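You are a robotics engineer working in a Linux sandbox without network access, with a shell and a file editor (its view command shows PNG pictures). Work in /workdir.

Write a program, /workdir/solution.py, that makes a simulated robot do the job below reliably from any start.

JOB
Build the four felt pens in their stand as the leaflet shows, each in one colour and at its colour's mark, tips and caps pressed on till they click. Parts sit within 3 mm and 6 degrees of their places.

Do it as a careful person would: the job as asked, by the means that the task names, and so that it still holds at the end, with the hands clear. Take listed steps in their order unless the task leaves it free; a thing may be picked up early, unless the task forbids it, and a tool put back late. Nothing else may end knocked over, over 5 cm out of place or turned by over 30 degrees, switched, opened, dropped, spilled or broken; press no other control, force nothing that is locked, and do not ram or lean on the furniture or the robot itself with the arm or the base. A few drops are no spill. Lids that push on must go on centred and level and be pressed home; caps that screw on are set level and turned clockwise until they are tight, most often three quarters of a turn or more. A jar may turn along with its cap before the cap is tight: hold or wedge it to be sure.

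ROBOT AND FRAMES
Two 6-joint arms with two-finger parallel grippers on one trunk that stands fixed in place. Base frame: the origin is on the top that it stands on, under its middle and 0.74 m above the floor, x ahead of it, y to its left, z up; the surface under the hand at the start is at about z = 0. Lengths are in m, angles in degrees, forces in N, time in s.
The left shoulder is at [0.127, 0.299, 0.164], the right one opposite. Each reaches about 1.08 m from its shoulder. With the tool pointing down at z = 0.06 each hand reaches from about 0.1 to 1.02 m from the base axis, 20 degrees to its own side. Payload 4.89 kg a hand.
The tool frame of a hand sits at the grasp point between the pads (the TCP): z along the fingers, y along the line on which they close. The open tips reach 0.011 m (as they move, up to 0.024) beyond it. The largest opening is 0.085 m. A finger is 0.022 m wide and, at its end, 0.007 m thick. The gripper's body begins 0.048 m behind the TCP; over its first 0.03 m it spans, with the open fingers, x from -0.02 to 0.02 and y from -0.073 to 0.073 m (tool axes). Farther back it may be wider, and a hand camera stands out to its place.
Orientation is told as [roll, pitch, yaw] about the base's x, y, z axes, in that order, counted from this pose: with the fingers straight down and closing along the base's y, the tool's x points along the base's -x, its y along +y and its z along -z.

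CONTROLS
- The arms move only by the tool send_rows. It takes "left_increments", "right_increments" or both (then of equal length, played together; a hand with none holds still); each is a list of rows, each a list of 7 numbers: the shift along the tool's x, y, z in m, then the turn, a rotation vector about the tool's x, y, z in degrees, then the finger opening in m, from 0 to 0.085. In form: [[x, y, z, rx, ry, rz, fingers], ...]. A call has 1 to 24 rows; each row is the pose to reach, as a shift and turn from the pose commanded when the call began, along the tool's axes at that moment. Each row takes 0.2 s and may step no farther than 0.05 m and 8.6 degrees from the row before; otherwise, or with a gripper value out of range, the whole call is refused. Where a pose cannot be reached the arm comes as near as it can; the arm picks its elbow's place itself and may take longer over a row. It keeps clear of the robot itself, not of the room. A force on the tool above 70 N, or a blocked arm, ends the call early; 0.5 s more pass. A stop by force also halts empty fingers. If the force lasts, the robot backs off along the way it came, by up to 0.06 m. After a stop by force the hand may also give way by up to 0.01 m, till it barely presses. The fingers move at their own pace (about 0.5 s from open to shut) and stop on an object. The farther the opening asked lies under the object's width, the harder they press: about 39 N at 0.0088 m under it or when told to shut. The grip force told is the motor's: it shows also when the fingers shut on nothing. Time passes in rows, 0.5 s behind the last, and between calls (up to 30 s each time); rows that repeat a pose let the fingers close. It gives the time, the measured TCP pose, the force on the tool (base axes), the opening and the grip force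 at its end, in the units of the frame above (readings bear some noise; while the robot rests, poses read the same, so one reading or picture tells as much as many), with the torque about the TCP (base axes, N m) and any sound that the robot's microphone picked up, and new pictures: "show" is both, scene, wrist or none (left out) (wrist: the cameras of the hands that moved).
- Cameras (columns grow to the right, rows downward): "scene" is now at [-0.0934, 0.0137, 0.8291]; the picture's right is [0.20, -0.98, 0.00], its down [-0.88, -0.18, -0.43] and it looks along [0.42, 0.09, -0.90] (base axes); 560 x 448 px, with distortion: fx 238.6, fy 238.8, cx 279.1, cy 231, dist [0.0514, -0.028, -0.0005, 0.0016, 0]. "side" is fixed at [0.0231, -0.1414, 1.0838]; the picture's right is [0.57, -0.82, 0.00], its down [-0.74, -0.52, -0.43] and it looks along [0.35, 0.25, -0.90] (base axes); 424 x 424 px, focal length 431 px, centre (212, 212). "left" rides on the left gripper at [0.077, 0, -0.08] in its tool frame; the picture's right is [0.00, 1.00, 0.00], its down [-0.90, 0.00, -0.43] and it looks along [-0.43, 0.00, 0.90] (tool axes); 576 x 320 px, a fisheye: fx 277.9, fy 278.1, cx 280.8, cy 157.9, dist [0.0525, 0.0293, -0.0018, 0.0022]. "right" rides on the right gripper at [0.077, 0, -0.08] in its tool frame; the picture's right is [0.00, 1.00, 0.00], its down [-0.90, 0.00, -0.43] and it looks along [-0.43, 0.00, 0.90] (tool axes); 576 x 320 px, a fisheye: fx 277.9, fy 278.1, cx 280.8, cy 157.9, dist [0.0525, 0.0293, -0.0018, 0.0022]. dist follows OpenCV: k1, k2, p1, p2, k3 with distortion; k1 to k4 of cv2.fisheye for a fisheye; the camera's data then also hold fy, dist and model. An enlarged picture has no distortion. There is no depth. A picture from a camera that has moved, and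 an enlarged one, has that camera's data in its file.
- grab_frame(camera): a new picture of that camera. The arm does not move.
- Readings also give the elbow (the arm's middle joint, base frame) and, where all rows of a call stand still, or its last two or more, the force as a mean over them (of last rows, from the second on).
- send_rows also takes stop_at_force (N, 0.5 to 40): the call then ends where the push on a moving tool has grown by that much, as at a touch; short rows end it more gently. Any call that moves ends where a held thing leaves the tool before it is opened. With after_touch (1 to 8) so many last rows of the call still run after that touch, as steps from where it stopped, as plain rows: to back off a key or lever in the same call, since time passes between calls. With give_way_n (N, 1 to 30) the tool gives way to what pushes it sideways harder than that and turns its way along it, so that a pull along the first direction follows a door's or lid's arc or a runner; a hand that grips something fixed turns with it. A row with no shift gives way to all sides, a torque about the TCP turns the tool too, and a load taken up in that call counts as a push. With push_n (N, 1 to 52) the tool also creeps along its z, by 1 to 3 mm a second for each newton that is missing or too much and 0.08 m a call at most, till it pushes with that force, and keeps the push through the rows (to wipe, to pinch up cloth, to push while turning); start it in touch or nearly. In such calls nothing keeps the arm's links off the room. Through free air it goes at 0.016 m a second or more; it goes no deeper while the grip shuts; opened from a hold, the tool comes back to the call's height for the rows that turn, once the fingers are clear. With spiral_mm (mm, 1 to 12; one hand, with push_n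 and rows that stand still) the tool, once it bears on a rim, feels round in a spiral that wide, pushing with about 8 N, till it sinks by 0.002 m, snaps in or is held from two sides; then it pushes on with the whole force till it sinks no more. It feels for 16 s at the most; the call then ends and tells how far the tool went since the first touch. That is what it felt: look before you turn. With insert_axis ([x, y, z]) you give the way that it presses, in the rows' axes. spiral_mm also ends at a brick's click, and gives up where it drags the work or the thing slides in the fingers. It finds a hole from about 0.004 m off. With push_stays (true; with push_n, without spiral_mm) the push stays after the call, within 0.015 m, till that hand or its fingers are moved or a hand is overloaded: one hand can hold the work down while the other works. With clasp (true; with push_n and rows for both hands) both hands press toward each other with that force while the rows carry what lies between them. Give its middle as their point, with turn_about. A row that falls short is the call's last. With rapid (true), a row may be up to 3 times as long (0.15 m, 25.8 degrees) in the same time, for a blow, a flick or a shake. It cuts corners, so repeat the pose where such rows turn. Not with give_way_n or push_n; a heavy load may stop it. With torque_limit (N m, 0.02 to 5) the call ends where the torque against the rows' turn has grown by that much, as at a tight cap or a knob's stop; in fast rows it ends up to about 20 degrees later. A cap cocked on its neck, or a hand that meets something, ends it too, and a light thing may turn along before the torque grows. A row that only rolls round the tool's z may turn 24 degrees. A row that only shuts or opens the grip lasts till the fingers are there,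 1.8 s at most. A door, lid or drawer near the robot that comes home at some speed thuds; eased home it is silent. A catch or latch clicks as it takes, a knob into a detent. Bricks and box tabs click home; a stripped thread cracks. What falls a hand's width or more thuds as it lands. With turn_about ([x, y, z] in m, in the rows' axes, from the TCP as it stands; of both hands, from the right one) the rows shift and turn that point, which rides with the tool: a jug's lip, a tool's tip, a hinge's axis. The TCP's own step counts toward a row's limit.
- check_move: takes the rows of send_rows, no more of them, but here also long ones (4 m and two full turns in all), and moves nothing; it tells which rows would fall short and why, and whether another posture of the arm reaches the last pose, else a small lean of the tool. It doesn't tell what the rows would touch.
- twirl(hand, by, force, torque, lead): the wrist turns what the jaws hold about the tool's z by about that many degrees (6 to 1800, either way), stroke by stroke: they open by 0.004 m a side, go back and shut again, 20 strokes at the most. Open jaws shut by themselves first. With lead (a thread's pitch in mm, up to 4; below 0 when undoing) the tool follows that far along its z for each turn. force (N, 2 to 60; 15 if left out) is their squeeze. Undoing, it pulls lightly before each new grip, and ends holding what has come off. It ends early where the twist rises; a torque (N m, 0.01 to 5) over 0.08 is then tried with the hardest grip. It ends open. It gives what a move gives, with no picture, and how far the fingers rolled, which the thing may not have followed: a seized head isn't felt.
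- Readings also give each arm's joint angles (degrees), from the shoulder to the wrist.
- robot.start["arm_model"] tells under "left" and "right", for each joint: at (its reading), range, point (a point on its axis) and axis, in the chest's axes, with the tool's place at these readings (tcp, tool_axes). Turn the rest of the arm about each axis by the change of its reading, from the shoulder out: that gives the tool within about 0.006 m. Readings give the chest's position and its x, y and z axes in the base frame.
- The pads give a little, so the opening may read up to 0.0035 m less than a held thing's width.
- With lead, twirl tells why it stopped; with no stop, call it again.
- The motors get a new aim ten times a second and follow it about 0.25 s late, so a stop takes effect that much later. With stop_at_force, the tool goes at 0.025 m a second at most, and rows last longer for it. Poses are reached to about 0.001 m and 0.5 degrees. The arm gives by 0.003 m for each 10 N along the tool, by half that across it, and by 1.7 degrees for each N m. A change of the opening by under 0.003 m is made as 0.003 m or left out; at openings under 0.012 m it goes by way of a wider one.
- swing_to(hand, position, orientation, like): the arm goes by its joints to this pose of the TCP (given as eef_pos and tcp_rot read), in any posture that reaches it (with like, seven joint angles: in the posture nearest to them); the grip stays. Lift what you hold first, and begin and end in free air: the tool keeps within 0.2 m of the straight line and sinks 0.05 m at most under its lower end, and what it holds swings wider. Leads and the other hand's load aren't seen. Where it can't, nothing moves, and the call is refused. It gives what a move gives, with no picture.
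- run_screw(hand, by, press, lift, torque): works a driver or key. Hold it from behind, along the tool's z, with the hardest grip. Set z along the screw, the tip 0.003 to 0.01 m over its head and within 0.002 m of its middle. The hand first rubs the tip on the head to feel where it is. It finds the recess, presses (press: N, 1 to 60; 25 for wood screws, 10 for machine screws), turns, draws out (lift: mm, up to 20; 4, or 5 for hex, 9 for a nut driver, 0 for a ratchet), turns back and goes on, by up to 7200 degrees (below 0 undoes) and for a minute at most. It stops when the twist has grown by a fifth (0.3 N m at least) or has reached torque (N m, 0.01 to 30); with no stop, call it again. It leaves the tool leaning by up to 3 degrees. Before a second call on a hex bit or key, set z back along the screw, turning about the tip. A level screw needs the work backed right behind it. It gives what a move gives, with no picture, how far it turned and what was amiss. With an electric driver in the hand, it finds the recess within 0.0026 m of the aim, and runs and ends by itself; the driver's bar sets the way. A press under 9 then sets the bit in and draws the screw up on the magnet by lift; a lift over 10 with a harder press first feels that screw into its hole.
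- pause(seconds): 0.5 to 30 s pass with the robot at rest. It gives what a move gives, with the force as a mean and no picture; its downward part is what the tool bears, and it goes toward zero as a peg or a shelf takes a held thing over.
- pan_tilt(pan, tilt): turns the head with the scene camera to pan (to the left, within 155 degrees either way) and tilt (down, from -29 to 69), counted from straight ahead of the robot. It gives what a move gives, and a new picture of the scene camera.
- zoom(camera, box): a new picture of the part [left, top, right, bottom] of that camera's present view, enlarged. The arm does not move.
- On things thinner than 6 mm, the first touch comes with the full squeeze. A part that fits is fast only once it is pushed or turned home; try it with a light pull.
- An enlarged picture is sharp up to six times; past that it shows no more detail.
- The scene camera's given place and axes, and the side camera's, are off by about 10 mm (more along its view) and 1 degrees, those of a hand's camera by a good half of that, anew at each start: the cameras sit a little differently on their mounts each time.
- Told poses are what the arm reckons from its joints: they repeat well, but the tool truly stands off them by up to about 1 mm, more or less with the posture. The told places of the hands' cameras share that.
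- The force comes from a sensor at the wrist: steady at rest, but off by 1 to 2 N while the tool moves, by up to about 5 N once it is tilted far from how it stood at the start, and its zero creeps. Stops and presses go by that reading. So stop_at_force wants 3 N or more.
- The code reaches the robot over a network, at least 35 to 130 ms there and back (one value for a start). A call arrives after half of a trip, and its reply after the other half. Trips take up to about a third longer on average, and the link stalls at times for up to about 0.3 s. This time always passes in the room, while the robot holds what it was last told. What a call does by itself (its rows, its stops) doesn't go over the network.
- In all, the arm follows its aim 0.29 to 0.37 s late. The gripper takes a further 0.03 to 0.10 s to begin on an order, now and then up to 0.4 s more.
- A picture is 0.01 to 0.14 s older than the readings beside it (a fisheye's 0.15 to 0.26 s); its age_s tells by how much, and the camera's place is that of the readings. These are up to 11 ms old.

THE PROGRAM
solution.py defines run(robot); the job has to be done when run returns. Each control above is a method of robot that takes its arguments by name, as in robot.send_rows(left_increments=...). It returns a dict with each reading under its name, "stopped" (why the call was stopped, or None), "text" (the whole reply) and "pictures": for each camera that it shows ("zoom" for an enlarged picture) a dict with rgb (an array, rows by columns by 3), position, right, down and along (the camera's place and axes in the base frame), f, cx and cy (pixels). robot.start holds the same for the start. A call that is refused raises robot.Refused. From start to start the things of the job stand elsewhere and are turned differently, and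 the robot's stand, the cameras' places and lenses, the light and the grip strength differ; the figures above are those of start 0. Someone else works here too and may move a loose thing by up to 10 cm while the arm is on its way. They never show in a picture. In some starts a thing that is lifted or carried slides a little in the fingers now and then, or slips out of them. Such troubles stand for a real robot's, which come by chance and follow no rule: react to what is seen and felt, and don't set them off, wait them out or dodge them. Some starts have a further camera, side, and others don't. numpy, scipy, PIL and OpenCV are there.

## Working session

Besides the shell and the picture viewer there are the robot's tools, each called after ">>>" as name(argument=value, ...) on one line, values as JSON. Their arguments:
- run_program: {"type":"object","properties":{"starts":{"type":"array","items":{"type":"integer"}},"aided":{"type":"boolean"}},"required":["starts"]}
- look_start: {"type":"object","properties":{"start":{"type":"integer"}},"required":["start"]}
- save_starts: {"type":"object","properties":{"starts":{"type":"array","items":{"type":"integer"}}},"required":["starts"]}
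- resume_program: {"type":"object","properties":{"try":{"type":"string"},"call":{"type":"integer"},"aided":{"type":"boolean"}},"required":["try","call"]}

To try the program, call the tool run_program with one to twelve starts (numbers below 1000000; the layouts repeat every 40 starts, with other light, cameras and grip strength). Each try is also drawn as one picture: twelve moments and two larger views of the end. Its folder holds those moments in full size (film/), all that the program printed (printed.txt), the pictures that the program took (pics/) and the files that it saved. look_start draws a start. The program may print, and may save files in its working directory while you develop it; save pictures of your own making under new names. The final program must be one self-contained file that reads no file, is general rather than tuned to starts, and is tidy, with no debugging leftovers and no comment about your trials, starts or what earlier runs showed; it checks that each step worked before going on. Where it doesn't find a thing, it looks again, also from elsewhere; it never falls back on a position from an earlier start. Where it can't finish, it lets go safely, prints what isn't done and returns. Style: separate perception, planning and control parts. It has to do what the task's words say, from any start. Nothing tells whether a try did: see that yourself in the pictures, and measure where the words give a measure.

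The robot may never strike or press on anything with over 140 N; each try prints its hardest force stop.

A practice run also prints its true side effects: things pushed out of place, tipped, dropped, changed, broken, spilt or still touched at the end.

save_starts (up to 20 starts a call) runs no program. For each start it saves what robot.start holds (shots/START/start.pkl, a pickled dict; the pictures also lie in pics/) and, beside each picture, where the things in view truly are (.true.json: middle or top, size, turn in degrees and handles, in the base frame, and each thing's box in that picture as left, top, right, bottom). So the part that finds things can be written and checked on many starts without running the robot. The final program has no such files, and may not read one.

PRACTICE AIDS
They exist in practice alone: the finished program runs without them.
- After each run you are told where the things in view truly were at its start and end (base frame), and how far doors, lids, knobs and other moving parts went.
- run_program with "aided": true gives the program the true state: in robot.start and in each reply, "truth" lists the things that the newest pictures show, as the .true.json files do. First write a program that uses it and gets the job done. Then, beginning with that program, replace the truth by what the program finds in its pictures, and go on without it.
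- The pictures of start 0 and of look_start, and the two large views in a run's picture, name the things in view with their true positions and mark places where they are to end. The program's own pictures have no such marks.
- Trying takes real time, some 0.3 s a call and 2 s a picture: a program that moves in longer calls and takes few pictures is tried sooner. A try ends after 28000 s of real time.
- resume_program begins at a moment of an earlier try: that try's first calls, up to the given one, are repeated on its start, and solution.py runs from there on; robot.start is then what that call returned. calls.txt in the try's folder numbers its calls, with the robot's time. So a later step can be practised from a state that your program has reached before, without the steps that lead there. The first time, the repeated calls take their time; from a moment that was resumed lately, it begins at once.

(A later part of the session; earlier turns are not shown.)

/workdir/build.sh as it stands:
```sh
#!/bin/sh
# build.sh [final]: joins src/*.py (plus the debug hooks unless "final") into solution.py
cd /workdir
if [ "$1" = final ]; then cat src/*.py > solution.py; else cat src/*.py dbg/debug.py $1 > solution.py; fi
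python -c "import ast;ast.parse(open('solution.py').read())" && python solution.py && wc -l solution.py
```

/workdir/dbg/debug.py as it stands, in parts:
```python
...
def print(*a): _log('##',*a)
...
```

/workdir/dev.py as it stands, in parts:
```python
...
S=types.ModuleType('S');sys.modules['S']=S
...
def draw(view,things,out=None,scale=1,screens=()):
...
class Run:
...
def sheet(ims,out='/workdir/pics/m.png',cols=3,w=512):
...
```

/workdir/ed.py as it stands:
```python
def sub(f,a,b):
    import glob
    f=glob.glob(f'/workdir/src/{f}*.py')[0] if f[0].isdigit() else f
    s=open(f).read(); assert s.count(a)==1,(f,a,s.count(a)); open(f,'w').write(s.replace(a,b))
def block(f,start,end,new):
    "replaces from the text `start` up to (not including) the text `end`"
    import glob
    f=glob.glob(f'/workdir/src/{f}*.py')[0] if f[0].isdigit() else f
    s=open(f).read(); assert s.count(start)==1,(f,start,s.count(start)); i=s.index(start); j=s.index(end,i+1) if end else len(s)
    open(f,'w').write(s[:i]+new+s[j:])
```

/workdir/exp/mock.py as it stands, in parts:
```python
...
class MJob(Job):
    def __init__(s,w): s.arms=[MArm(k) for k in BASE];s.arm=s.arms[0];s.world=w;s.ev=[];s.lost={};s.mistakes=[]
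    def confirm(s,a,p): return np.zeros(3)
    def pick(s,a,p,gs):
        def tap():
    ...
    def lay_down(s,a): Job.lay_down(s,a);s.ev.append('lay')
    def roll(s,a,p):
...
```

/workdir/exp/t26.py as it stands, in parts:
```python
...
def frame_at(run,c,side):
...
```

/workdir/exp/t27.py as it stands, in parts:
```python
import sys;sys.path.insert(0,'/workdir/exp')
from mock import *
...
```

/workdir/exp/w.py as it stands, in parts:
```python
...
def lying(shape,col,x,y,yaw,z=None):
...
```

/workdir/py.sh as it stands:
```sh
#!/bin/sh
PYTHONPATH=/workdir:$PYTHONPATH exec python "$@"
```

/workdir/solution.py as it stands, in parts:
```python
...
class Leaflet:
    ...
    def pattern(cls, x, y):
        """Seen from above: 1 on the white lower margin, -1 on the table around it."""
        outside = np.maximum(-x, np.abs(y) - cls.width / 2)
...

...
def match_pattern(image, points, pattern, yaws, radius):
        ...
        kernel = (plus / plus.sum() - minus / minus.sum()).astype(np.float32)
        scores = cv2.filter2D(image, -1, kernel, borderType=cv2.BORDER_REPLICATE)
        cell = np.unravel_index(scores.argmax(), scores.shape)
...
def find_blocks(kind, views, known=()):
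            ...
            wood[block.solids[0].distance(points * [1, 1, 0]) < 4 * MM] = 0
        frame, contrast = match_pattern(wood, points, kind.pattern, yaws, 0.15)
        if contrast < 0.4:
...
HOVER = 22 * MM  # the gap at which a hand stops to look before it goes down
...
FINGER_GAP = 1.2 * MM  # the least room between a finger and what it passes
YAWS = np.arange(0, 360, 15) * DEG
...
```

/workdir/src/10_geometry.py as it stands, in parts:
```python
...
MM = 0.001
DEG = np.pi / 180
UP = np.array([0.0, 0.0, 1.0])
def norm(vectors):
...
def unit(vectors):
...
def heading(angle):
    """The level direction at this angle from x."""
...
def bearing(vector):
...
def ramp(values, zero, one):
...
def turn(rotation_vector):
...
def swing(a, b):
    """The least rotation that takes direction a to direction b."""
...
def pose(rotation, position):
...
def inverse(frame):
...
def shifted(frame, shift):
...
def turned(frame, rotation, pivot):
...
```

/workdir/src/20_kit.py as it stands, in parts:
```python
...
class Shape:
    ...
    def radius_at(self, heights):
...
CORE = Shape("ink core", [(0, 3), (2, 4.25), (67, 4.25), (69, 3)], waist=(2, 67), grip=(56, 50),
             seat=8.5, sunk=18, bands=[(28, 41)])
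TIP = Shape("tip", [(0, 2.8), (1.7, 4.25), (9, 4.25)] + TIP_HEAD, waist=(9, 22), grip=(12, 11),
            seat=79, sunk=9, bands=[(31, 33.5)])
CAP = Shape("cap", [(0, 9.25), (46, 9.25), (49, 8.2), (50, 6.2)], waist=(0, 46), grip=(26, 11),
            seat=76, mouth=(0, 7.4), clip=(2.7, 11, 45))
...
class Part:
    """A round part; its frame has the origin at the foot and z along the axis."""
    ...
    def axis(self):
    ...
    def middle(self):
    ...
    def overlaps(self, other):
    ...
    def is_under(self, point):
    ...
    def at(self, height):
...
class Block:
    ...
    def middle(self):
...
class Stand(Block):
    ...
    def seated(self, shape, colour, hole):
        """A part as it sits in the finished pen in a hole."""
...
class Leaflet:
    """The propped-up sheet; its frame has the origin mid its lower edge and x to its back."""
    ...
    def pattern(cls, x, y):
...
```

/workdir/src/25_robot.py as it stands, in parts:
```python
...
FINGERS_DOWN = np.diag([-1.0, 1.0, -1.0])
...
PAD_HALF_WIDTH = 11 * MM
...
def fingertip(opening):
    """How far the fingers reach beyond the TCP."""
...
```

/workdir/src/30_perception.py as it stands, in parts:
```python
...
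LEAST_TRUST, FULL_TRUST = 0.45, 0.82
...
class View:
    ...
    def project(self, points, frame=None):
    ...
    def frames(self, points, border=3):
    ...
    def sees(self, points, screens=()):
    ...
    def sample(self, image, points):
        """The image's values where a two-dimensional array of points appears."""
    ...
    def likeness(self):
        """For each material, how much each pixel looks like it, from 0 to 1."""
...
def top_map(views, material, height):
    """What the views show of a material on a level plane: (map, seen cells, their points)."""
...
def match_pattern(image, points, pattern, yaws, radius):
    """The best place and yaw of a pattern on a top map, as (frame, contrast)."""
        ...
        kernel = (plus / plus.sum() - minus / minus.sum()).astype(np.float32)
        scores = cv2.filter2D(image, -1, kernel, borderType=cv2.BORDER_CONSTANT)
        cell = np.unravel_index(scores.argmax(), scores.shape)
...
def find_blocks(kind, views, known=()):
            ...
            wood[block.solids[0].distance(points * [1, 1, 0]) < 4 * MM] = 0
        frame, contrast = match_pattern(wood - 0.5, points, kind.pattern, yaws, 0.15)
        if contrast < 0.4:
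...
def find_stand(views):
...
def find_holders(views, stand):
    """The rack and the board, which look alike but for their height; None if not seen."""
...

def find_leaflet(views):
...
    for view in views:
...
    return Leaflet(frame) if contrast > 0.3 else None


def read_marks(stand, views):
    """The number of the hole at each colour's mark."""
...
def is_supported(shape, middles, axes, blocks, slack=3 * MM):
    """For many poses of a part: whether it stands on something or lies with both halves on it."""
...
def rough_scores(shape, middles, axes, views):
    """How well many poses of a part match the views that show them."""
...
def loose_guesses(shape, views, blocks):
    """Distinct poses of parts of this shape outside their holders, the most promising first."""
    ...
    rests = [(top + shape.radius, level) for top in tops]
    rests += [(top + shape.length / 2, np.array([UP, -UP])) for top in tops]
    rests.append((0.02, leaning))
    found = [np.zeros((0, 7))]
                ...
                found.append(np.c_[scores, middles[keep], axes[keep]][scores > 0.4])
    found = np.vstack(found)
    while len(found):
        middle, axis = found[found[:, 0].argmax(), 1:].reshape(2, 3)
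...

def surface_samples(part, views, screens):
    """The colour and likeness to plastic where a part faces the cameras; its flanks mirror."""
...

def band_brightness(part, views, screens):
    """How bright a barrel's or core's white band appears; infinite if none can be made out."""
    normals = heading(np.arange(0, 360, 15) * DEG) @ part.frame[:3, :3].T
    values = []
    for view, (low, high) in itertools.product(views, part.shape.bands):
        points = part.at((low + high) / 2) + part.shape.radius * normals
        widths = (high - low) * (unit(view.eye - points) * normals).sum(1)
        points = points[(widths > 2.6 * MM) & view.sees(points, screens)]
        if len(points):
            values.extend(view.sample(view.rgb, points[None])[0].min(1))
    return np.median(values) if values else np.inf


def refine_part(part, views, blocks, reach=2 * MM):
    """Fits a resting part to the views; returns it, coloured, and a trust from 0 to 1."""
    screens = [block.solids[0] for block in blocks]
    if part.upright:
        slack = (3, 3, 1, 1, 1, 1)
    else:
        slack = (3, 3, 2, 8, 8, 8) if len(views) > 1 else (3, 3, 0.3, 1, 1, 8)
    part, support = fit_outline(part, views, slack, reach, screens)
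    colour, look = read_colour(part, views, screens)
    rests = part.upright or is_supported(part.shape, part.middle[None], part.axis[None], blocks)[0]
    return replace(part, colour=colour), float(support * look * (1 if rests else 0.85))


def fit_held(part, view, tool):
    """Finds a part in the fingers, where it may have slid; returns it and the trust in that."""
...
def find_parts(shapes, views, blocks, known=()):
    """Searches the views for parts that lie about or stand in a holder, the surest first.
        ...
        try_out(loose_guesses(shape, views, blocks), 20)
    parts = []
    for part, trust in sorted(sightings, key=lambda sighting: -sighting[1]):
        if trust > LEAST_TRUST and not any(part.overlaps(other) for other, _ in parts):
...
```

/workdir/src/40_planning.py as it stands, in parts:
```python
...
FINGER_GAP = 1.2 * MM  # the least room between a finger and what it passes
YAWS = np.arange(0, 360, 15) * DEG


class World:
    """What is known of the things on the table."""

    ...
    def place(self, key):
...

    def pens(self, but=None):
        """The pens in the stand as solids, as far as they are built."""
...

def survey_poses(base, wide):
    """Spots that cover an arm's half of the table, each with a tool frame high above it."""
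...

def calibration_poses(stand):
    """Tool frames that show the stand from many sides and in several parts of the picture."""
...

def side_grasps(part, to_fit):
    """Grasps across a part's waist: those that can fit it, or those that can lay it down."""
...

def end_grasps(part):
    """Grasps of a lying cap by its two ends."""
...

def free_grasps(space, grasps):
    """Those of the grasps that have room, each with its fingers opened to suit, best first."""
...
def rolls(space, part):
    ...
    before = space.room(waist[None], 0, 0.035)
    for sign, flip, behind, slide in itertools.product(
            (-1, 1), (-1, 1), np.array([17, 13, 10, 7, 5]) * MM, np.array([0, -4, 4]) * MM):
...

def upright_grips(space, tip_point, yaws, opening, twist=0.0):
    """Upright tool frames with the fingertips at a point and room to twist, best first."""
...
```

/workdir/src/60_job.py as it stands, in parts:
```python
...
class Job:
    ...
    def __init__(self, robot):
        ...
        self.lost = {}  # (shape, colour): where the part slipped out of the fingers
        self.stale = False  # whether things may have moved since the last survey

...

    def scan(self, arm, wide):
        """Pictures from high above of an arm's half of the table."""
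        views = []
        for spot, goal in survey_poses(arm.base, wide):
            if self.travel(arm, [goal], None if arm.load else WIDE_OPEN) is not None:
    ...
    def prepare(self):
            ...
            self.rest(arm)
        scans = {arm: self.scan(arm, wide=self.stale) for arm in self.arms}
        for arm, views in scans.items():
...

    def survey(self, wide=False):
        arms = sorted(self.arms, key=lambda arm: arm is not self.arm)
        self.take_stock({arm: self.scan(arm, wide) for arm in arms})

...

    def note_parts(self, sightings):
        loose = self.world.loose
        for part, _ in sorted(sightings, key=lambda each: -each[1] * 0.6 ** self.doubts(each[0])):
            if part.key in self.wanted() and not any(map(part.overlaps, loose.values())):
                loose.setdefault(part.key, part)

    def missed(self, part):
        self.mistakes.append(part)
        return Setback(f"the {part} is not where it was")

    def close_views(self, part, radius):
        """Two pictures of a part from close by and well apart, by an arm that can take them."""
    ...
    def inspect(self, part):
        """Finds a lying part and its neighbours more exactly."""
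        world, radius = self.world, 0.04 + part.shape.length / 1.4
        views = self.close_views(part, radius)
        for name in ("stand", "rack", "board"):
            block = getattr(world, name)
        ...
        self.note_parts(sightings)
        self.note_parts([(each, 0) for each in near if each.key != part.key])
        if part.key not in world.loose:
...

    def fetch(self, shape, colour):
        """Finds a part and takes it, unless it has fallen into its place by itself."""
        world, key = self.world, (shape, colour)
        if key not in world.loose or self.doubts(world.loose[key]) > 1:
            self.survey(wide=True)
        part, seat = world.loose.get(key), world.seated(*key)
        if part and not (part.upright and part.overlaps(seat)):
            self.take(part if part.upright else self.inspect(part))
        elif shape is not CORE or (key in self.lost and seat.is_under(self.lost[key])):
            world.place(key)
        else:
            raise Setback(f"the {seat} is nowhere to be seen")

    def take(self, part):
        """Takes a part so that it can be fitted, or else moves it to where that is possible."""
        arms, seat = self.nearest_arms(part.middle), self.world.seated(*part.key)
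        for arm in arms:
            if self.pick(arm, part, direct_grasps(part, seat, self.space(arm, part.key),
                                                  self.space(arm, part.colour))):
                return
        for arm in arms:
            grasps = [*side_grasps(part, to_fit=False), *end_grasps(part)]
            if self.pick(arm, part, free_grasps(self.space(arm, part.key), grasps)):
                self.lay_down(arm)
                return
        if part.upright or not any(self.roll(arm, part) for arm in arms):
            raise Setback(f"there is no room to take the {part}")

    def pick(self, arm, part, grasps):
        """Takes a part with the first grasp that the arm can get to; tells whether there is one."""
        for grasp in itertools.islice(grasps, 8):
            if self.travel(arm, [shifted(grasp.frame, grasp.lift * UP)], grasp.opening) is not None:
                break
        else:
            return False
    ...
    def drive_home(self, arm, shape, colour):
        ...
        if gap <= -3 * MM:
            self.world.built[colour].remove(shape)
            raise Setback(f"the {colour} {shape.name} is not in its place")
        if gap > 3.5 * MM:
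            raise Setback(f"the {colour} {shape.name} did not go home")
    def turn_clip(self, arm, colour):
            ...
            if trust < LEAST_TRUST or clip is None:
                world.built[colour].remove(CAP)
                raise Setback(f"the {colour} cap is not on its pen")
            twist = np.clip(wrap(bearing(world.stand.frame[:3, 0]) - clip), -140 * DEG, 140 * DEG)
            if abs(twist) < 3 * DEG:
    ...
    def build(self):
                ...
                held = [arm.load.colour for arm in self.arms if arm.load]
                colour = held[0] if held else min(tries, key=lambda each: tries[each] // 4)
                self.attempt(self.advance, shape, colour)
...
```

View /workdir/pics/m.png

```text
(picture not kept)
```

```bash
cd /workdir && python - <<'E'
from ed import *
block('30','def find_leaflet','def read_marks','''def find_leaflet(views):
    """Finds the sheet by the step to white at its lower edge; it stands beyond the work."""
    points = top_map(views, "paper", 0.0)[2]
    edge = np.zeros(points.shape[:2], np.float32)
    for view in views:
        paper, inside = view.likeness["paper"], points + [5 * MM, 0, 0]
        before, beyond = view.sample(paper, points), view.sample(paper, inside)
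        step = ramp(beyond / (before + 0.01), 1.05, 1.2) * ramp(beyond / np.median(paper), 0.9, 1.1)
        edge = np.maximum(edge, step * (view.frames(inside) & (points[..., 0] > 0.35)))
    frame, contrast = match_pattern(edge, points, Leaflet.pattern, np.arange(-30, 31) * DEG, 0.26)
    return Leaflet(frame) if contrast > 0.3 else None


''')
block('20','''        """Seen from above: 1 on the white''',None,'''        """Seen from above: 1 along its lower edge, -1 on the table before and beside that."""
        outside = np.maximum(-x - 5 * MM, np.abs(y) - cls.width / 2)
        return np.where(outside < 0, 1.0, -1.0 * (outside < 20 * MM) * (1 + 8 * (x > -5 * MM))) * (x < 0)


''')
sub('30','cv2.filter2D(image, -1, kernel, borderType=cv2.BORDER_REPLICATE)','cv2.filter2D(image, -1, kernel, borderType=cv2.BORDER_CONSTANT)')
sub('30','match_pattern(wood, points,','match_pattern(wood - 0.5, points,')
E
cat > exp/t29.py <<'E'
from dev import *
old=S.match_pattern;C=[]
def mp(*a): r=old(*a);C.append(r[1]);return r
S.match_pattern=mp
for run in sorted(glob.glob('runs/021*'))+sorted(glob.glob('runs/019*')):
    R=Run(run[5:]);Z=[int(l.split()[2][1:]) for l in open(run+'/log.txt') if ' stock ' in l];o=[]
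    sets=[range(8)]
    if run.endswith(('021_start7','021_start14')): sets.append(range(Z[4]-25,Z[4]+1))
    for zs in sets:
        lf=S.find_leaflet([R.view(i) for i in zs]);o.append(f"{lf and lf.frame[:2,3]*1e3} {lf and round(bearing(lf.frame[:3,0])/DEG)} {C[-1]:.2f}")
    print(run[5:],*o)
E
./py.sh exp/t29.py; cat > exp/t30.py <<'E'
from dev import *
ims=[]
for run,pts in (('021_start1',[(187,-231,7)]),('021_start3',[(236,-164,7),(230,-227,7)])):
    R=Run(run);V=[R.view(i) for i in range(8)];stand=find_stand(V);B=[stand,*find_holders(V,stand)]
    F=[(p,t,V[4:]) for p,t in find_parts([TIP],V[4:],B,stand.prints) if p.colour=='black' and not p.upright]
    if run[-1]=='1': F+=[(p,t,W) for W in (V[:4],V[4:]) for p,t in find_parts([CORE],W,B,stand.prints) if p.colour=='black' and abs(t-.74)<.02]
    for p,t,W in F:
        print(run,p,p.middle*1e3,p.axis,t)
        for v in W:
            if v.frames(p.middle,30):
                u=v.project(p.middle).astype(int)*4;im=np.pad(draw(v,[p],scale=4),((200,200),(200,200),(0,0)));ims.append(im[u[1]:u[1]+400,u[0]:u[0]+400])
sheet(ims,cols=4,w=330)
E
./py.sh exp/t30.py
```

```text
021_start0 [509.6  98.3] 5 0.94
021_start1 [503.5  -1.2] 4 0.88
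021_start10 [503.6  36.8] -4 0.93
021_start11 [502.5  18.3] 0 0.93
021_start12 [453.    5.4] 7 0.90
021_start14 [513.   19.6] 4 0.87 [512.  26.] 4 0.89
021_start16 [522.2   9.6] -1 0.87
021_start3 [517.6 114. ] 2 0.91
021_start4 [451.4 107.7] 8 0.89
021_start5 [516.2 118.2] 2 0.93
021_start6 [505.2 202.3] 2 0.75
021_start7 [523.4 -17.1] 0 0.87 [524. -20.] 0 0.90
019_start0 [508.8 103.7] 5 0.92
019_start10 [504.1  39.6] -4 0.94
019_start12 [453.7   3.9] 7 0.91
019_start2 [502.1 140.7] -6 0.88
019_start5 [516.2 117.7] 2 0.91
019_start7 [525.3 -20. ] 0 0.89
021_start1 black tip [ 188.3 -232.2    6. ] [ 0.5  0.8 -0. ] 0.5282557670976601
021_start1 black tip [ 379.9 -253.1   19.3] [ 0.1 -0.8 -0.5] 0.452481286053944
021_start1 black ink core [315.  -33.9  64.4] [ 0. -0.  1.] 0.7369276216834973
021_start3 black tip [ 240.1 -163.     5.3] [0.5 0.9 0.1] 0.48229159825987206
021_start3 black tip [ 386.7 -262.8    6.6] [-0.2 -1.  -0.1] 0.45864156075937307
```

View /workdir/pics/m.png

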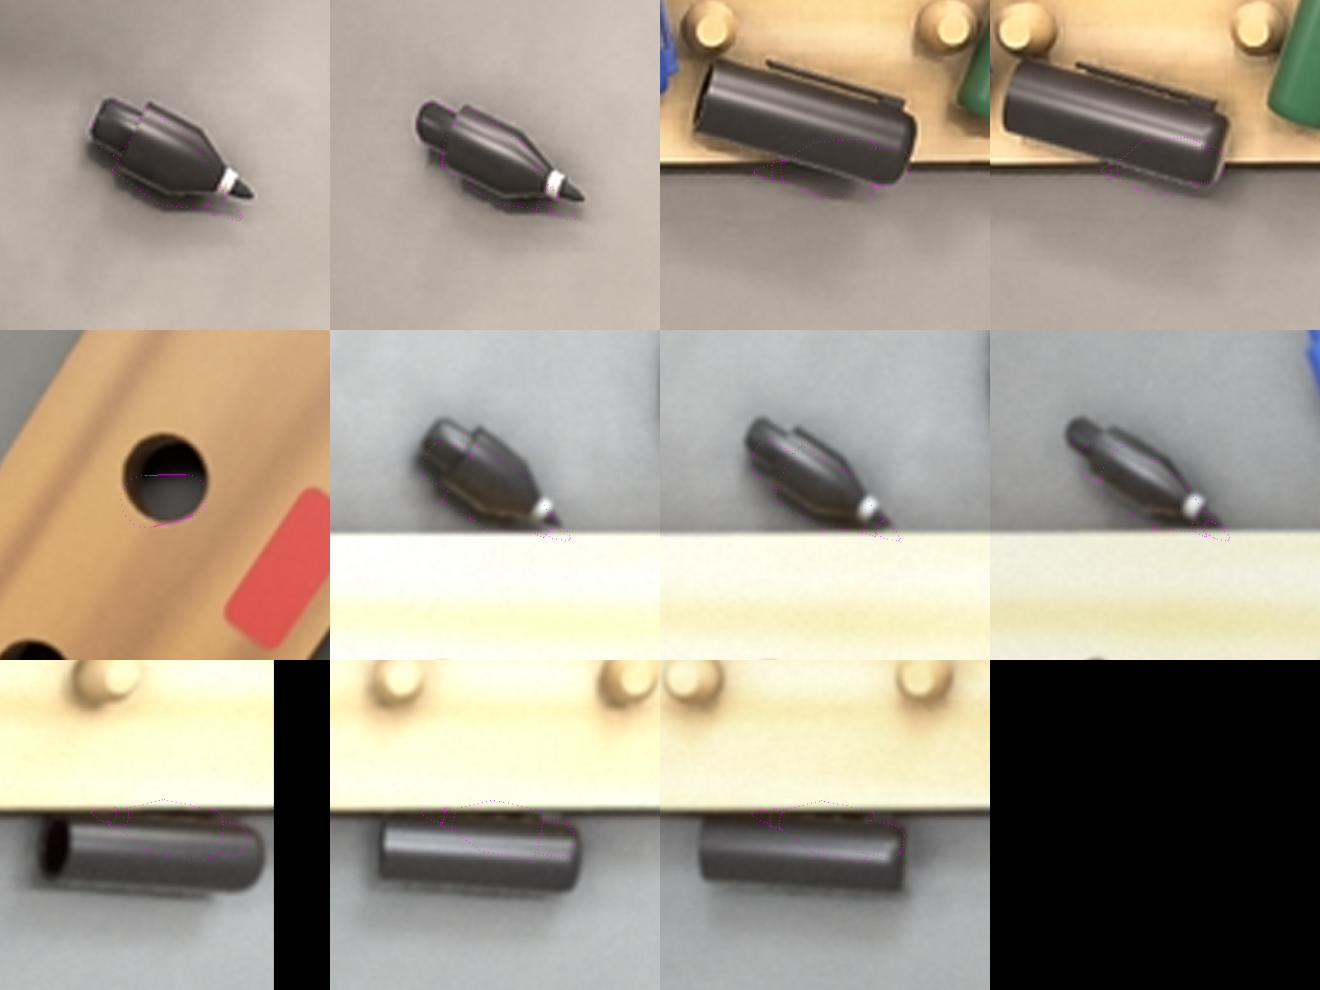

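```bash
cd /workdir && python - <<'E'
from ed import *
sub('30','''    rests += [(top + shape.length / 2, np.array([UP, -UP])) for top in tops]
''','''    standing = np.array([UP, -UP])[shape.radii[[1, -2]] > 0.06 * shape.length]
    rests += [(top + shape.length / 2, standing) for top in tops if len(standing)]
''')
block('30','def band_brightness','def refine_part','''def band_brightness(part, views, screens):
    """How bright a part's white band appears; infinite if no view faces one."""
    normals = heading(np.arange(0, 360, 15) * DEG) @ part.frame[:3, :3].T
    values = []
    for view, band in itertools.product(views, part.shape.bands):
        points = part.at(band.mean()) + part.shape.radius_at(band.mean()) * normals
        facing = (unit(view.eye - points) * normals).sum(1) > min(2.6 * MM / np.ptp(band), 0.85)
        points = points[facing & view.sees(points, screens)]
        if len(points):
            rings = points + np.linspace(-MM, MM, 5)[:, None, None] * part.axis
            values.extend(view.sample(view.rgb, rings).min(2).max(0))
    return np.median(values) if values else np.inf


''')
sub('30','''def fit_held(''','''def polish(part, trust, views, blocks):
    """Fits a doubtful part anew from poses around it, as its shadow may have misled the fit."""
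    for _ in range(3):
        aside = unit(np.cross(UP, part.axis + [1e-6, 0, 0]))
        for shift, spin in ((2.5, 0), (-2.5, 0), (1.5, 10), (-1.5, -10), (1.5, -10), (-1.5, 10)):
            if trust > FULL_TRUST:
                break
            frame = turned(part.frame, turn(spin * DEG * UP), part.middle)
            found = refine_part(replace(part, frame=shifted(frame, shift * MM * aside)), views, blocks)
            if found[1] > trust + 0.04:
                part, trust = found
                break
        else:
            break
    return part, trust


def fit_held(''')
block('30','''    parts = []
    for part, trust in sorted(sightings''',None,'''    return distinct([(part, trust) if part.upright else polish(part, trust, views, blocks)
                     for part, trust in distinct(sightings, 0.45 * LEAST_TRUST)], LEAST_TRUST)


def distinct(sightings, least_trust):
    """Those sightings, the surest first, that are trusted enough and overlap no surer one."""
    kept = []
    for part, trust in sorted(sightings, key=lambda sighting: -sighting[1]):
        if trust > least_trust and not any(part.overlaps(other) for other, _ in kept):
            kept.append((part, trust))
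    return kept


''')
block('30','def polish(','def fit_held(','''def polish(part, trust, views, blocks):
    """Fits a doubtful part anew from poses around it, as its shadow may have misled the fit."""
    if trust < FULL_TRUST and not part.upright:
        for shift, spin in ((2.5, 0), (-2.5, 0), (1.5, 10), (-1.5, -10), (1.5, -10), (-1.5, 10)):
            frame = shifted(turned(part.frame, turn(spin * DEG * UP), part.middle),
                            shift * MM * unit(np.cross(UP, part.axis)))
            sighting = refine_part(replace(part, frame=frame), views, blocks)
            if sighting[1] > trust + 0.04:
                return polish(*sighting, views, blocks)
    return part, trust


''')
sub('30','[(part, trust) if part.upright else polish(part, trust, views, blocks)','[polish(part, trust, views, blocks)')
E
export OMP_NUM_THREADS=1; (./py.sh exp/bench.py 021_start{0,1,3,4,5,10} > /tmp/b1 2>&1 &) ; ./py.sh exp/bench.py 021_start{7,11,12,14,16} 019_start2; sleep 15; cat /tmp/b1
```

```text
021_start7 33s bar: ge^76 ba^74 rd^69 !ge^48 ink: bu^84 rd^84 ge^83 ba^82 !ba54 tip: ge92 rd90 bu88 ba66 cap: !bu^66 rd^91 !bu90 ba^88 ge85
021_start11 34s bar: bu^73 ge^73 ba^71 rd^66 ink: ge^83 ba^82 rd^82 bu^82 tip: bu88 ba87 rd^83 ge79 !ba49 cap: ba88 ge84 rd84 !bu83
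021_start12 39s bar: bu^75 ge^74 rd^72 ba^67 !ba50 ink: ba^83 !bu^79 rd^77 !ge^76 !ba69 !ba47 tip: rd87 ba^80 bu^73 ge72 cap: ba^95 ge88 bu^83 rd80
021_start14 41s bar: bu^82 rd^80 ba^78 ge^75 ink: rd^89 ba^87 ge^83 bu^83 tip: ge83 rd82 bu81 ba^80 cap: ge91 !bu86 ba85 rd77
021_start16 32s bar: ge^80 rd^78 ba^77 bu^74 ink: rd^85 ba^84 ge^83 bu^82 tip: ge86 bu86 rd^81 ba^81 cap: !bu89 rd^88 ge80 ?ba59 !ba^46
019_start2 35s bar: bu^89 rd^85 ba^80 ge^78 ink: ge^89 bu^83 ba^83 rd^83 tip: rd89 ge88 ba88 bu86 !bu50 cap: !ba^45 ge89 !bu88 rd85 ba^83
021_start0 40s bar: bu^86 rd^83 ba^83 ge^81 ink: ge^91 ba^88 rd^84 bu^81 tip: !ba^48 ba87 rd85 bu84 ge84 cap: rd97 !ba47 rd95 !bu94 ba89 ge84
021_start1 41s bar: bu^81 ge^76 rd^75 ba^74 ink: ba^85 bu^84 ge^81 rd^78 !ba46 tip: ge89 rd^88 ba86 bu^81 cap: !bu97 rd94 ge91 ba73
021_start3 30s bar: bu^83 rd^81 ba^81 ge^81 ink: ba^87 rd^87 bu^83 ge^83 !ba53 tip: rd87 bu86 ge82 ?ba46 cap: rd94 ge^91 !bu90 ba76
021_start4 41s bar: ba^80 ge^80 rd^79 bu^76 ink: ba^85 bu^83 ge^82 rd^79 !ba62 !ba49 !ba57 tip: !ba^48 bu86 ba^84 ge^82 rd^79 cap: rd94 !bu92 ge89 ba86 !ba^46
021_start5 33s bar: ge^75 rd^75 ba^73 bu^73 ink: rd^85 ba^83 ge^81 bu^81 tip: rd89 bu^82 ge81 ba76 !rd^53 cap: !bu96 rd96 ba95 ge93
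021_start10 33s bar: bu^83 ge^79 ba^76 rd^74 ink: ge^87 bu^84 rd^84 ba^82 tip: rd89 bu80 ge77 ba^65 cap: rd93 ?ba85 ge83 !bu73
```

```bash
cd /workdir && cat > exp/t30.py <<'E'
import sys;sys.path.insert(0,'/workdir/exp')
from w import *
ims=[]
R=Run('021_start3');V=[R.view(i) for i in range(8)];stand=find_stand(V);B=[stand,*find_holders(V,stand)];W=V[4:]
p,t=refine_part(lying(TIP,'black',236,-164,58),W,B);print(p,p.middle*1e3,bearing(p.axis)/DEG,t,rough_scores(TIP,p.middle[None],p.axis[None],W)*100)
for k,g in enumerate(loose_guesses(TIP,W,B)):
    if norm(g.middle-p.middle)<.015:
        q,t=refine_part(g,W,B);print(k,g.middle*1e3,g.axis,round(bearing(g.axis)/DEG),rough_scores(TIP,g.middle[None],g.axis[None],W)*100,'->',q.middle*1e3,round(bearing(q.axis)/DEG),round(t,2))
        if t>.4:
          for shift, spin in ((2.5, 0), (-2.5, 0), (4, 0), (-4, 0)):
            frame = shifted(turned(q.frame, turn(spin * DEG * UP), q.middle),shift * MM * unit(np.cross(UP, q.axis)))
            r,t=refine_part(replace(q,frame=frame),W,B);print('    ',shift,r.middle*1e3,round(bearing(r.axis)/DEG),round(t,2))
E
./py.sh exp/t30.py
```

```text
black tip [ 236.3 -164.5    6.1] 56.855364246549925 0.7809083827377594 [69.1]
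9 [ 239.6 -164.     6.7] [0.5 0.9 0. ] 60 [69.3] -> [ 240.1 -163.     5.3] 60 0.43
     2.5 [ 238.1 -162.     5.3] 55 0.3
     -2.5 [ 243.3 -164.8    5.6] 54 0.28
     4 [ 237.  -161.2    5. ] 64 0.49
     -4 [ 243.7 -165.2    7.6] 59 0.31
19 [ 237.6 -168.     6.7] [-0.5 -0.9  0. ] -120 [61.3] -> [ 238.3 -166.4    6.3] -124 0.26
```

```bash
cd /workdir && python - <<'E'
from ed import *
block('30','def polish(','def fit_held(','''def polish(part, trust, views, blocks):
    """Fits a doubtful part anew from poses around it, as its shadow may have misled the fit."""
    best = part, trust
    if trust < FULL_TRUST and not part.upright:
        shifts = np.array(list(itertools.product(range(-6, 7), range(-6, 7), [0]))) * MM
        spun = [turn(angle * DEG * UP) @ part.axis for angle in range(-15, 16, 5)]
        middles = np.repeat(part.middle + shifts, len(spun), axis=0)
        axes = np.tile(spun, (len(shifts), 1))
        poses = np.c_[rough_scores(part.shape, middles, axes, views), middles, axes]
        for guess in itertools.islice(best_poses(part.shape, poses, 2.1 * MM, 12 * DEG), 6):
            best = max(best, refine_part(guess, views, blocks), key=lambda sighting: sighting[1])
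    return best


''')
block('30','''    found = np.vstack(found)
    while len(found):''','def surface_samples','''    return best_poses(shape, np.vstack(found), 0.4 * shape.length, 120 * DEG)


def best_poses(shape, poses, spacing, spread):
    """Parts from rows of (score, middle, axis), best first, each well apart from better ones."""
    while len(poses):
        middle, axis = poses[poses[:, 0].argmax(), 1:].reshape(2, 3)
        yield Part(shape, "", pose(swing(UP, axis), middle - axis * shape.length / 2))
        apart = (norm(poses[:, 1:4] - middle) > spacing) | (poses[:, 4:] @ axis < np.cos(spread))
        poses = poses[apart]


''')
block('30','''    rests = part.upright or is_supported''','def polish','''    if part.upright:
        likely = any(slot.is_under(part.middle) and (slot.shape is part.shape or block.holds == ())
                     for block in blocks for slot in block.slots)
    else:
        likely = is_supported(part.shape, part.middle[None], part.axis[None], blocks)[0]
    return replace(part, colour=colour), float(support * look * (1 if likely else 0.8))


''')
sub('30','''        likely = any(slot.is_under(part.middle) and (slot.shape is part.shape or block.holds == ())
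''','''        likely = any(slot.shape is part.shape and slot.is_under(part.middle)
''')
E
export OMP_NUM_THREADS=1; (./py.sh exp/bench.py 021_start{1,3,10} > /tmp/b1 2>&1 &) ; ./py.sh exp/bench.py 021_start{7,16,12}; sleep 5; cat /tmp/b1
```

```text
021_start7 28s bar: ge^76 ba^74 rd^69 bu^61 ink: bu^84 rd^84 ge^83 ba^82 !ba55 tip: ge92 rd90 bu88 ba67 cap: rd^91 !bu90 ba^88 ge85
021_start16 34s bar: ge^80 rd^78 ba^77 bu^74 ink: rd^85 ba^84 ge^83 bu^82 tip: ge86 bu86 rd^81 ba^81 cap: !bu89 rd^88 ge81 ?ba56
021_start12 41s bar: bu^75 ge^74 rd^72 ba^67 !ba52 ink: ba^83 !bu^79 rd^77 !ge^76 !ba69 !ba47 tip: rd87 ba^80 bu^73 ge73 cap: ba^95 ge88 bu^83 rd81
021_start1 37s bar: bu^81 ge^76 rd^75 ba^74 ink: ba^85 bu^84 ge^81 rd^78 tip: ge89 rd^88 ba86 bu^81 cap: !bu97 rd94 ge91 ba76
021_start3 32s bar: bu^83 rd^81 ba^81 ge^81 ink: ba^87 rd^87 bu^83 ge^83 !ba57 tip: rd87 bu86 ge82 ba78 cap: rd94 ge^91 !bu90 ba77
021_start10 35s bar: bu^83 ge^79 ba^76 rd^74 ink: ge^87 bu^84 rd^84 ba^82 tip: rd89 bu80 ge77 ba^65 cap: rd93 ?ba86 ge83 !bu75
```

```bash
cd /workdir && python - <<'E'
from ed import *
block('40','def side_grasps','def end_grasps','''def side_grasps(part, to_fit, lean=0.0):
    """Grasps across a part's waist: those that can fit it, or those that can lay it down.

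    The hand may lean sideways, about the axis of a lying part.
    """
    shape, axis = part.shape, part.axis
    if part.upright:
        axis, depth, closings = np.sign(axis[2]) * UP, PAD_HALF_WIDTH, heading(YAWS)
    else:
        depth = min(shape.radius - 1.3 * MM, 7 * MM) - (shape.radius + 0.01) * abs(lean)
        closings = [sign * turn(lean * axis) @ unit(np.cross(UP, axis)) for sign in (-1, 1)]
    for slant, cost in (FITTING_SLANTS if to_fit else LAYING_SLANTS).items():
        hold, chord = side_hold(slant * DEG, depth)
        best = shape.grip[0] if to_fit else shape.waist.mean() - chord / 2
        for entry in best + np.array([0] if part.upright else range(-24, 25, 3)) * MM:
            contact = min(entry + chord, shape.waist[1]) - max(entry, shape.waist[0])
            if contact < 5 * MM or (to_fit and entry < shape.grip[1]):
                continue
            held = replace(part, frame=shifted(hold, -entry * hold[:3, 2]))
            for closing in closings:
                frame = pose(np.c_[np.cross(closing, axis), closing, axis],
                             part.at(entry) - entry * axis) @ inverse(held.frame)
                if -frame[2, 2] > np.cos(57 * DEG):
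                    yield Grasp(frame, held, 2 * shape.radius, 2 * (shape.radius + shape.clip),
                                cost + 2 * abs(entry - best) / np.ptp(shape.waist) + 15 * abs(lean))


''')
sub('40','YAWS = np.arange(0, 360, 15) * DEG\n','''YAWS = np.arange(0, 360, 15) * DEG
# Angles in degrees between the fingers and a part that they hold, each with its cost.
FITTING_SLANTS = {0: 0, 20: 0.3, -20: 0.5, 45: 0.6, 55: 1, -45: 1.2, 35: 1.3, 65: 1.6, -60: 1.8}
LAYING_SLANTS = {sign * (90 + off): abs(off) / 40 for sign in (-1, 1) for off in range(-40, 41, 20)}
''')
sub('40','def free_grasps','''def laying_grasps(part):
    """Grasps with which a part can at least be taken to another spot."""
    leans = [0] if part.upright else [0, -11 * DEG, 11 * DEG]
    return [grasp for lean in leans for grasp in side_grasps(part, False, lean)] + [*end_grasps(part)]


def free_grasps''')
block('40','def survey_poses','def calibration_poses','''def survey_poses(base, repeat):
    """Spots that cover an arm's half of the table, each with a tool frame high above it.

    Repeated searches cover more of the table, each time from somewhere else.
    """
    spots = [(0.32, y) for y in (0.48, 0.32, 0.16, 0)]
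    if repeat:
        spots += [(0.12, y) for y in (0, 0.17, 0.34, 0.58)] + [(0.32, 0.64)]
        spots += [(0.54, y) for y in (0.6, 0.42, 0.24)]
    for x, y in np.array(spots) * [1, np.sign(base[1])]:
        eye = [np.clip(x, 0.3, 0.45), y, 0.39] + bool(repeat) * 0.04 * heading(2.4 * repeat)
        yield np.array([x, y, 0]), camera_pose(eye, 0, np.arctan2(x - eye[0], eye[2]))


''')
block('60','    def take(self, part)','    def pick(','''    def take(self, part):
        """Takes a part so that it can be fitted; failing that, moves it or a neighbour away."""
        seat = self.world.seated(*part.key)
        for arm in self.nearest_arms(part.middle):
            if self.pick(arm, part, direct_grasps(part, seat, self.space(arm, part.key),
                                                  self.space(arm, part.colour))):
                return
        neighbours = (self.inspect(each) for each in self.world.neighbours(part))
        if not any(map(self.clear_away, itertools.chain([part], neighbours))):
            raise Setback(f"there is no room to take the {part}")

    def clear_away(self, part):
        """Carries or rolls a part into the open; tells whether there is room for either."""
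        arms = self.nearest_arms(part.middle)
        for arm in arms:
            if self.pick(arm, part, free_grasps(self.space(arm, part.key), laying_grasps(part))):
                self.lay_down(arm)
                return True
        return not part.upright and any(self.roll(arm, part) for arm in arms)

''')
sub('40','''    def pens(self, but=None):''','''    def neighbours(self, part):
        """The loose parts close to a part, nearest first, but for its like in their holders."""
        near = [each for each in self.loose.values() if norm(each.middle - part.middle) < 0.07
                and each.key != part.key and not (each.upright and each.shape is part.shape)]
        return sorted(near, key=lambda each: norm(each.middle - part.middle))

    def pens(self, but=None):''')
sub('60','''        """Finds a lying part and its neighbours more exactly."""
''','''        """Finds a lying part and its neighbours more exactly."""
        if part.upright:
            return part
''')
block('60','    def fetch(','    def take(','''    def fetch(self, shape, colour):
        """Finds a part and takes it. One that seems to have fallen into its place is left there."""
        world, key = self.world, (shape, colour)
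        if key not in world.loose or self.doubts(world.loose[key]):
            self.searches += 1
            self.survey(self.searches)
        part, seat = world.loose.get(key), world.seated(*key)
        if part and not (part.upright and part.overlaps(seat)):
            self.take(self.inspect(part))
        elif shape is not CORE or (key in self.lost and seat.is_under(self.lost[key])):
            world.place(key)
        else:
            raise self.absent(shape, colour)

''')
sub('60','''    def close_views(''','''    def absent(self, shape, colour):
        """Notes that a part is not in its pen, so that it is looked for everywhere again."""
        self.world.built[colour] = [each for each in self.world.built[colour] if each is not shape]
        self.mistakes = [each for each in self.mistakes if each.key != (shape, colour)]
        return Setback(f"the {colour} {shape.name} is missing")

    def close_views(''')
sub('60','''            self.world.built[colour].remove(shape)
            raise Setback(f"the {colour} {shape.name} is not in its place")
''','''            raise self.absent(shape, colour)
''')
sub('60','''                world.built[colour].remove(CAP)
                raise Setback(f"the {colour} cap is not on its pen")
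''','''                raise self.absent(CAP, colour)
''')
block('60','    def note_parts','    def missed','''    def note_parts(self, sightings):
        loose = self.world.loose
        sightings = [(part, trust * 0.75 ** self.doubts(part)) for part, trust in sightings]
        for part, _ in distinct(sightings, LEAST_TRUST):
            if part.key in self.wanted() and not any(map(part.overlaps, loose.values())):
                loose.setdefault(part.key, part)

''')
sub('60','[(each, 0) for each in near','[(each, FULL_TRUST) for each in near')
sub('60','def scan(self, arm, wide):','def scan(self, arm, repeat):')
sub('60','survey_poses(arm.base, wide)','survey_poses(arm.base, repeat)')
sub('60','''        scans = {arm: self.scan(arm, wide=self.stale) for arm in self.arms}''','''        self.searches += self.stale
        scans = {arm: self.scan(arm, self.searches) for arm in self.arms}''')
sub('60','def survey(self, wide=False):','def survey(self, repeat=0):')
sub('60','self.scan(arm, wide) for','self.scan(arm, repeat) for')
sub('60','''        self.stale = False  # whether''','''        self.searches = 0  # how often the whole table was searched
        self.stale = False  # whether''')
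sub('60','tries[each] // 4','tries[each] // 2')
sub('exp/mock.py','    def confirm(','    def inspect(s,p): return p\n    def confirm(')
E
export OMP_NUM_THREADS=1; (for s in 35 40 54; do ./py.sh exp/mock.py $s $((s+1)); done > /tmp/b1 2>&1 &) ; for s in 47 66 122; do ./py.sh exp/mock.py $s $((s+1)); done; cat /tmp/b1
```

```text
47 9s rollR RlayR R RlayR R R RlayR R
66 11s later R R RlayR FAIL( there is no room to take the red tip [ 189.4 -340.8    6.7] 75 board [ 265. -255.]) RelayR RlayR L R
122 8s rollL L R FAIL( there is no room to take the black tip [ 186.  -337.6    6.7] -52 board [ 265. -255.]) L R R R
35 9s L R R RlayR R R R L
40 9s RlayR R R R R R R R
54 9s L R L RlayR R R R R
```

```bash
cd /workdir && python - <<'E'
from ed import *
block('40','''    for sign, flip, behind, slide in itertools.product(''','def upright_grips','''    for sign, travel in itertools.product((-1, 1), np.array([15, 11, 8, 5, 3]) * MM):
        way = sign * np.cross(UP, along)
        rolled = replace(part, frame=shifted(part.frame, travel * way))
        gain = space.room(waist[None] + travel * way, 0, 0.035) - before
        if gain < MM or space.part_room(rolled) < min(space.part_room(part), 0) - MM:
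            continue
        for yaw, slide in itertools.product(YAWS[::3], np.array([0, -4, 4]) * MM):
            half = PAD_HALF_WIDTH - 4 * MM * np.sin(yaw) ** 2
            touch = waist + slide * along + (half - travel - 2 * MM) * way + part.shape.radius * UP
            frame = pose(turn((bearing(way) + yaw) * UP) @ FINGERS_DOWN, touch + fingertip(0) * UP)
            if travel < 1.4 * half and all(space.way_down(each, 0, HOVER) > FINGER_GAP
                                           for each in (frame, shifted(frame, 2 * travel * way))):
                found.append((0.1 * abs(slide) - gain - half, frame, 2 * travel * way))
    return [stroke for _, *stroke in sorted(found, key=lambda entry: entry[0])]


''')
E
export OMP_NUM_THREADS=1; (./py.sh exp/mock.py 122 123 > /tmp/b1 2>&1 &) ; ./py.sh exp/mock.py 66 67; sleep 3; cat /tmp/b1; cat > exp/t27.py <<'E'
import sys;sys.path.insert(0,'/workdir/exp')
from mock import *
p=lying(TIP,'green',268.4,-379.3,21,6.0)
w=world((273,48.7,40),(300,283,85.6),(315.3,-254.9,-90),(524,18,-2),p)
j=MJob(w)
for n in range(5):
    j.take(w.loose[p.key])
    if any(a.load for a in j.arms): break
print(j.ev)
from t26 import frame_at
for run,c,side in (('021_start6',52,'right'),('021_start12',487,'left'),('021_start12',496,'left')):
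    j=MJob(w);a=j.arms[side=='right'];a.aim=frame_at(run,c,side);print([bool(next(j.space(a).routes(a.aim,rest_posture(a.base).frame,[.085]*2,None,g*MM),0)) for g in (6,0,-15)])
E
./py.sh exp/t27.py
```

```text
66 16s rollrollrollLlayR R R RlayR RelayR RlayR L R
122 11s rollL L R rollLlayL L R R R
['roll', 'roll', 'R', 'lay', 'R']
[False, True, True]
[True, True, True]
[False, False, True]
```

```bash
cd /workdir && sed -i 's/> 0.06 \* shape.length\]/> 0.04 * shape.length]/' src/30_perception.py && grep -n "0.04 \* shape.length" src/30_perception.py && ./build.sh && (python -m pyflakes solution.py 2>/dev/null | head)
```

```text
382:    standing = np.array([UP, -UP])[shape.radii[[1, -2]] > 0.04 * shape.length]
2329 solution.py
```

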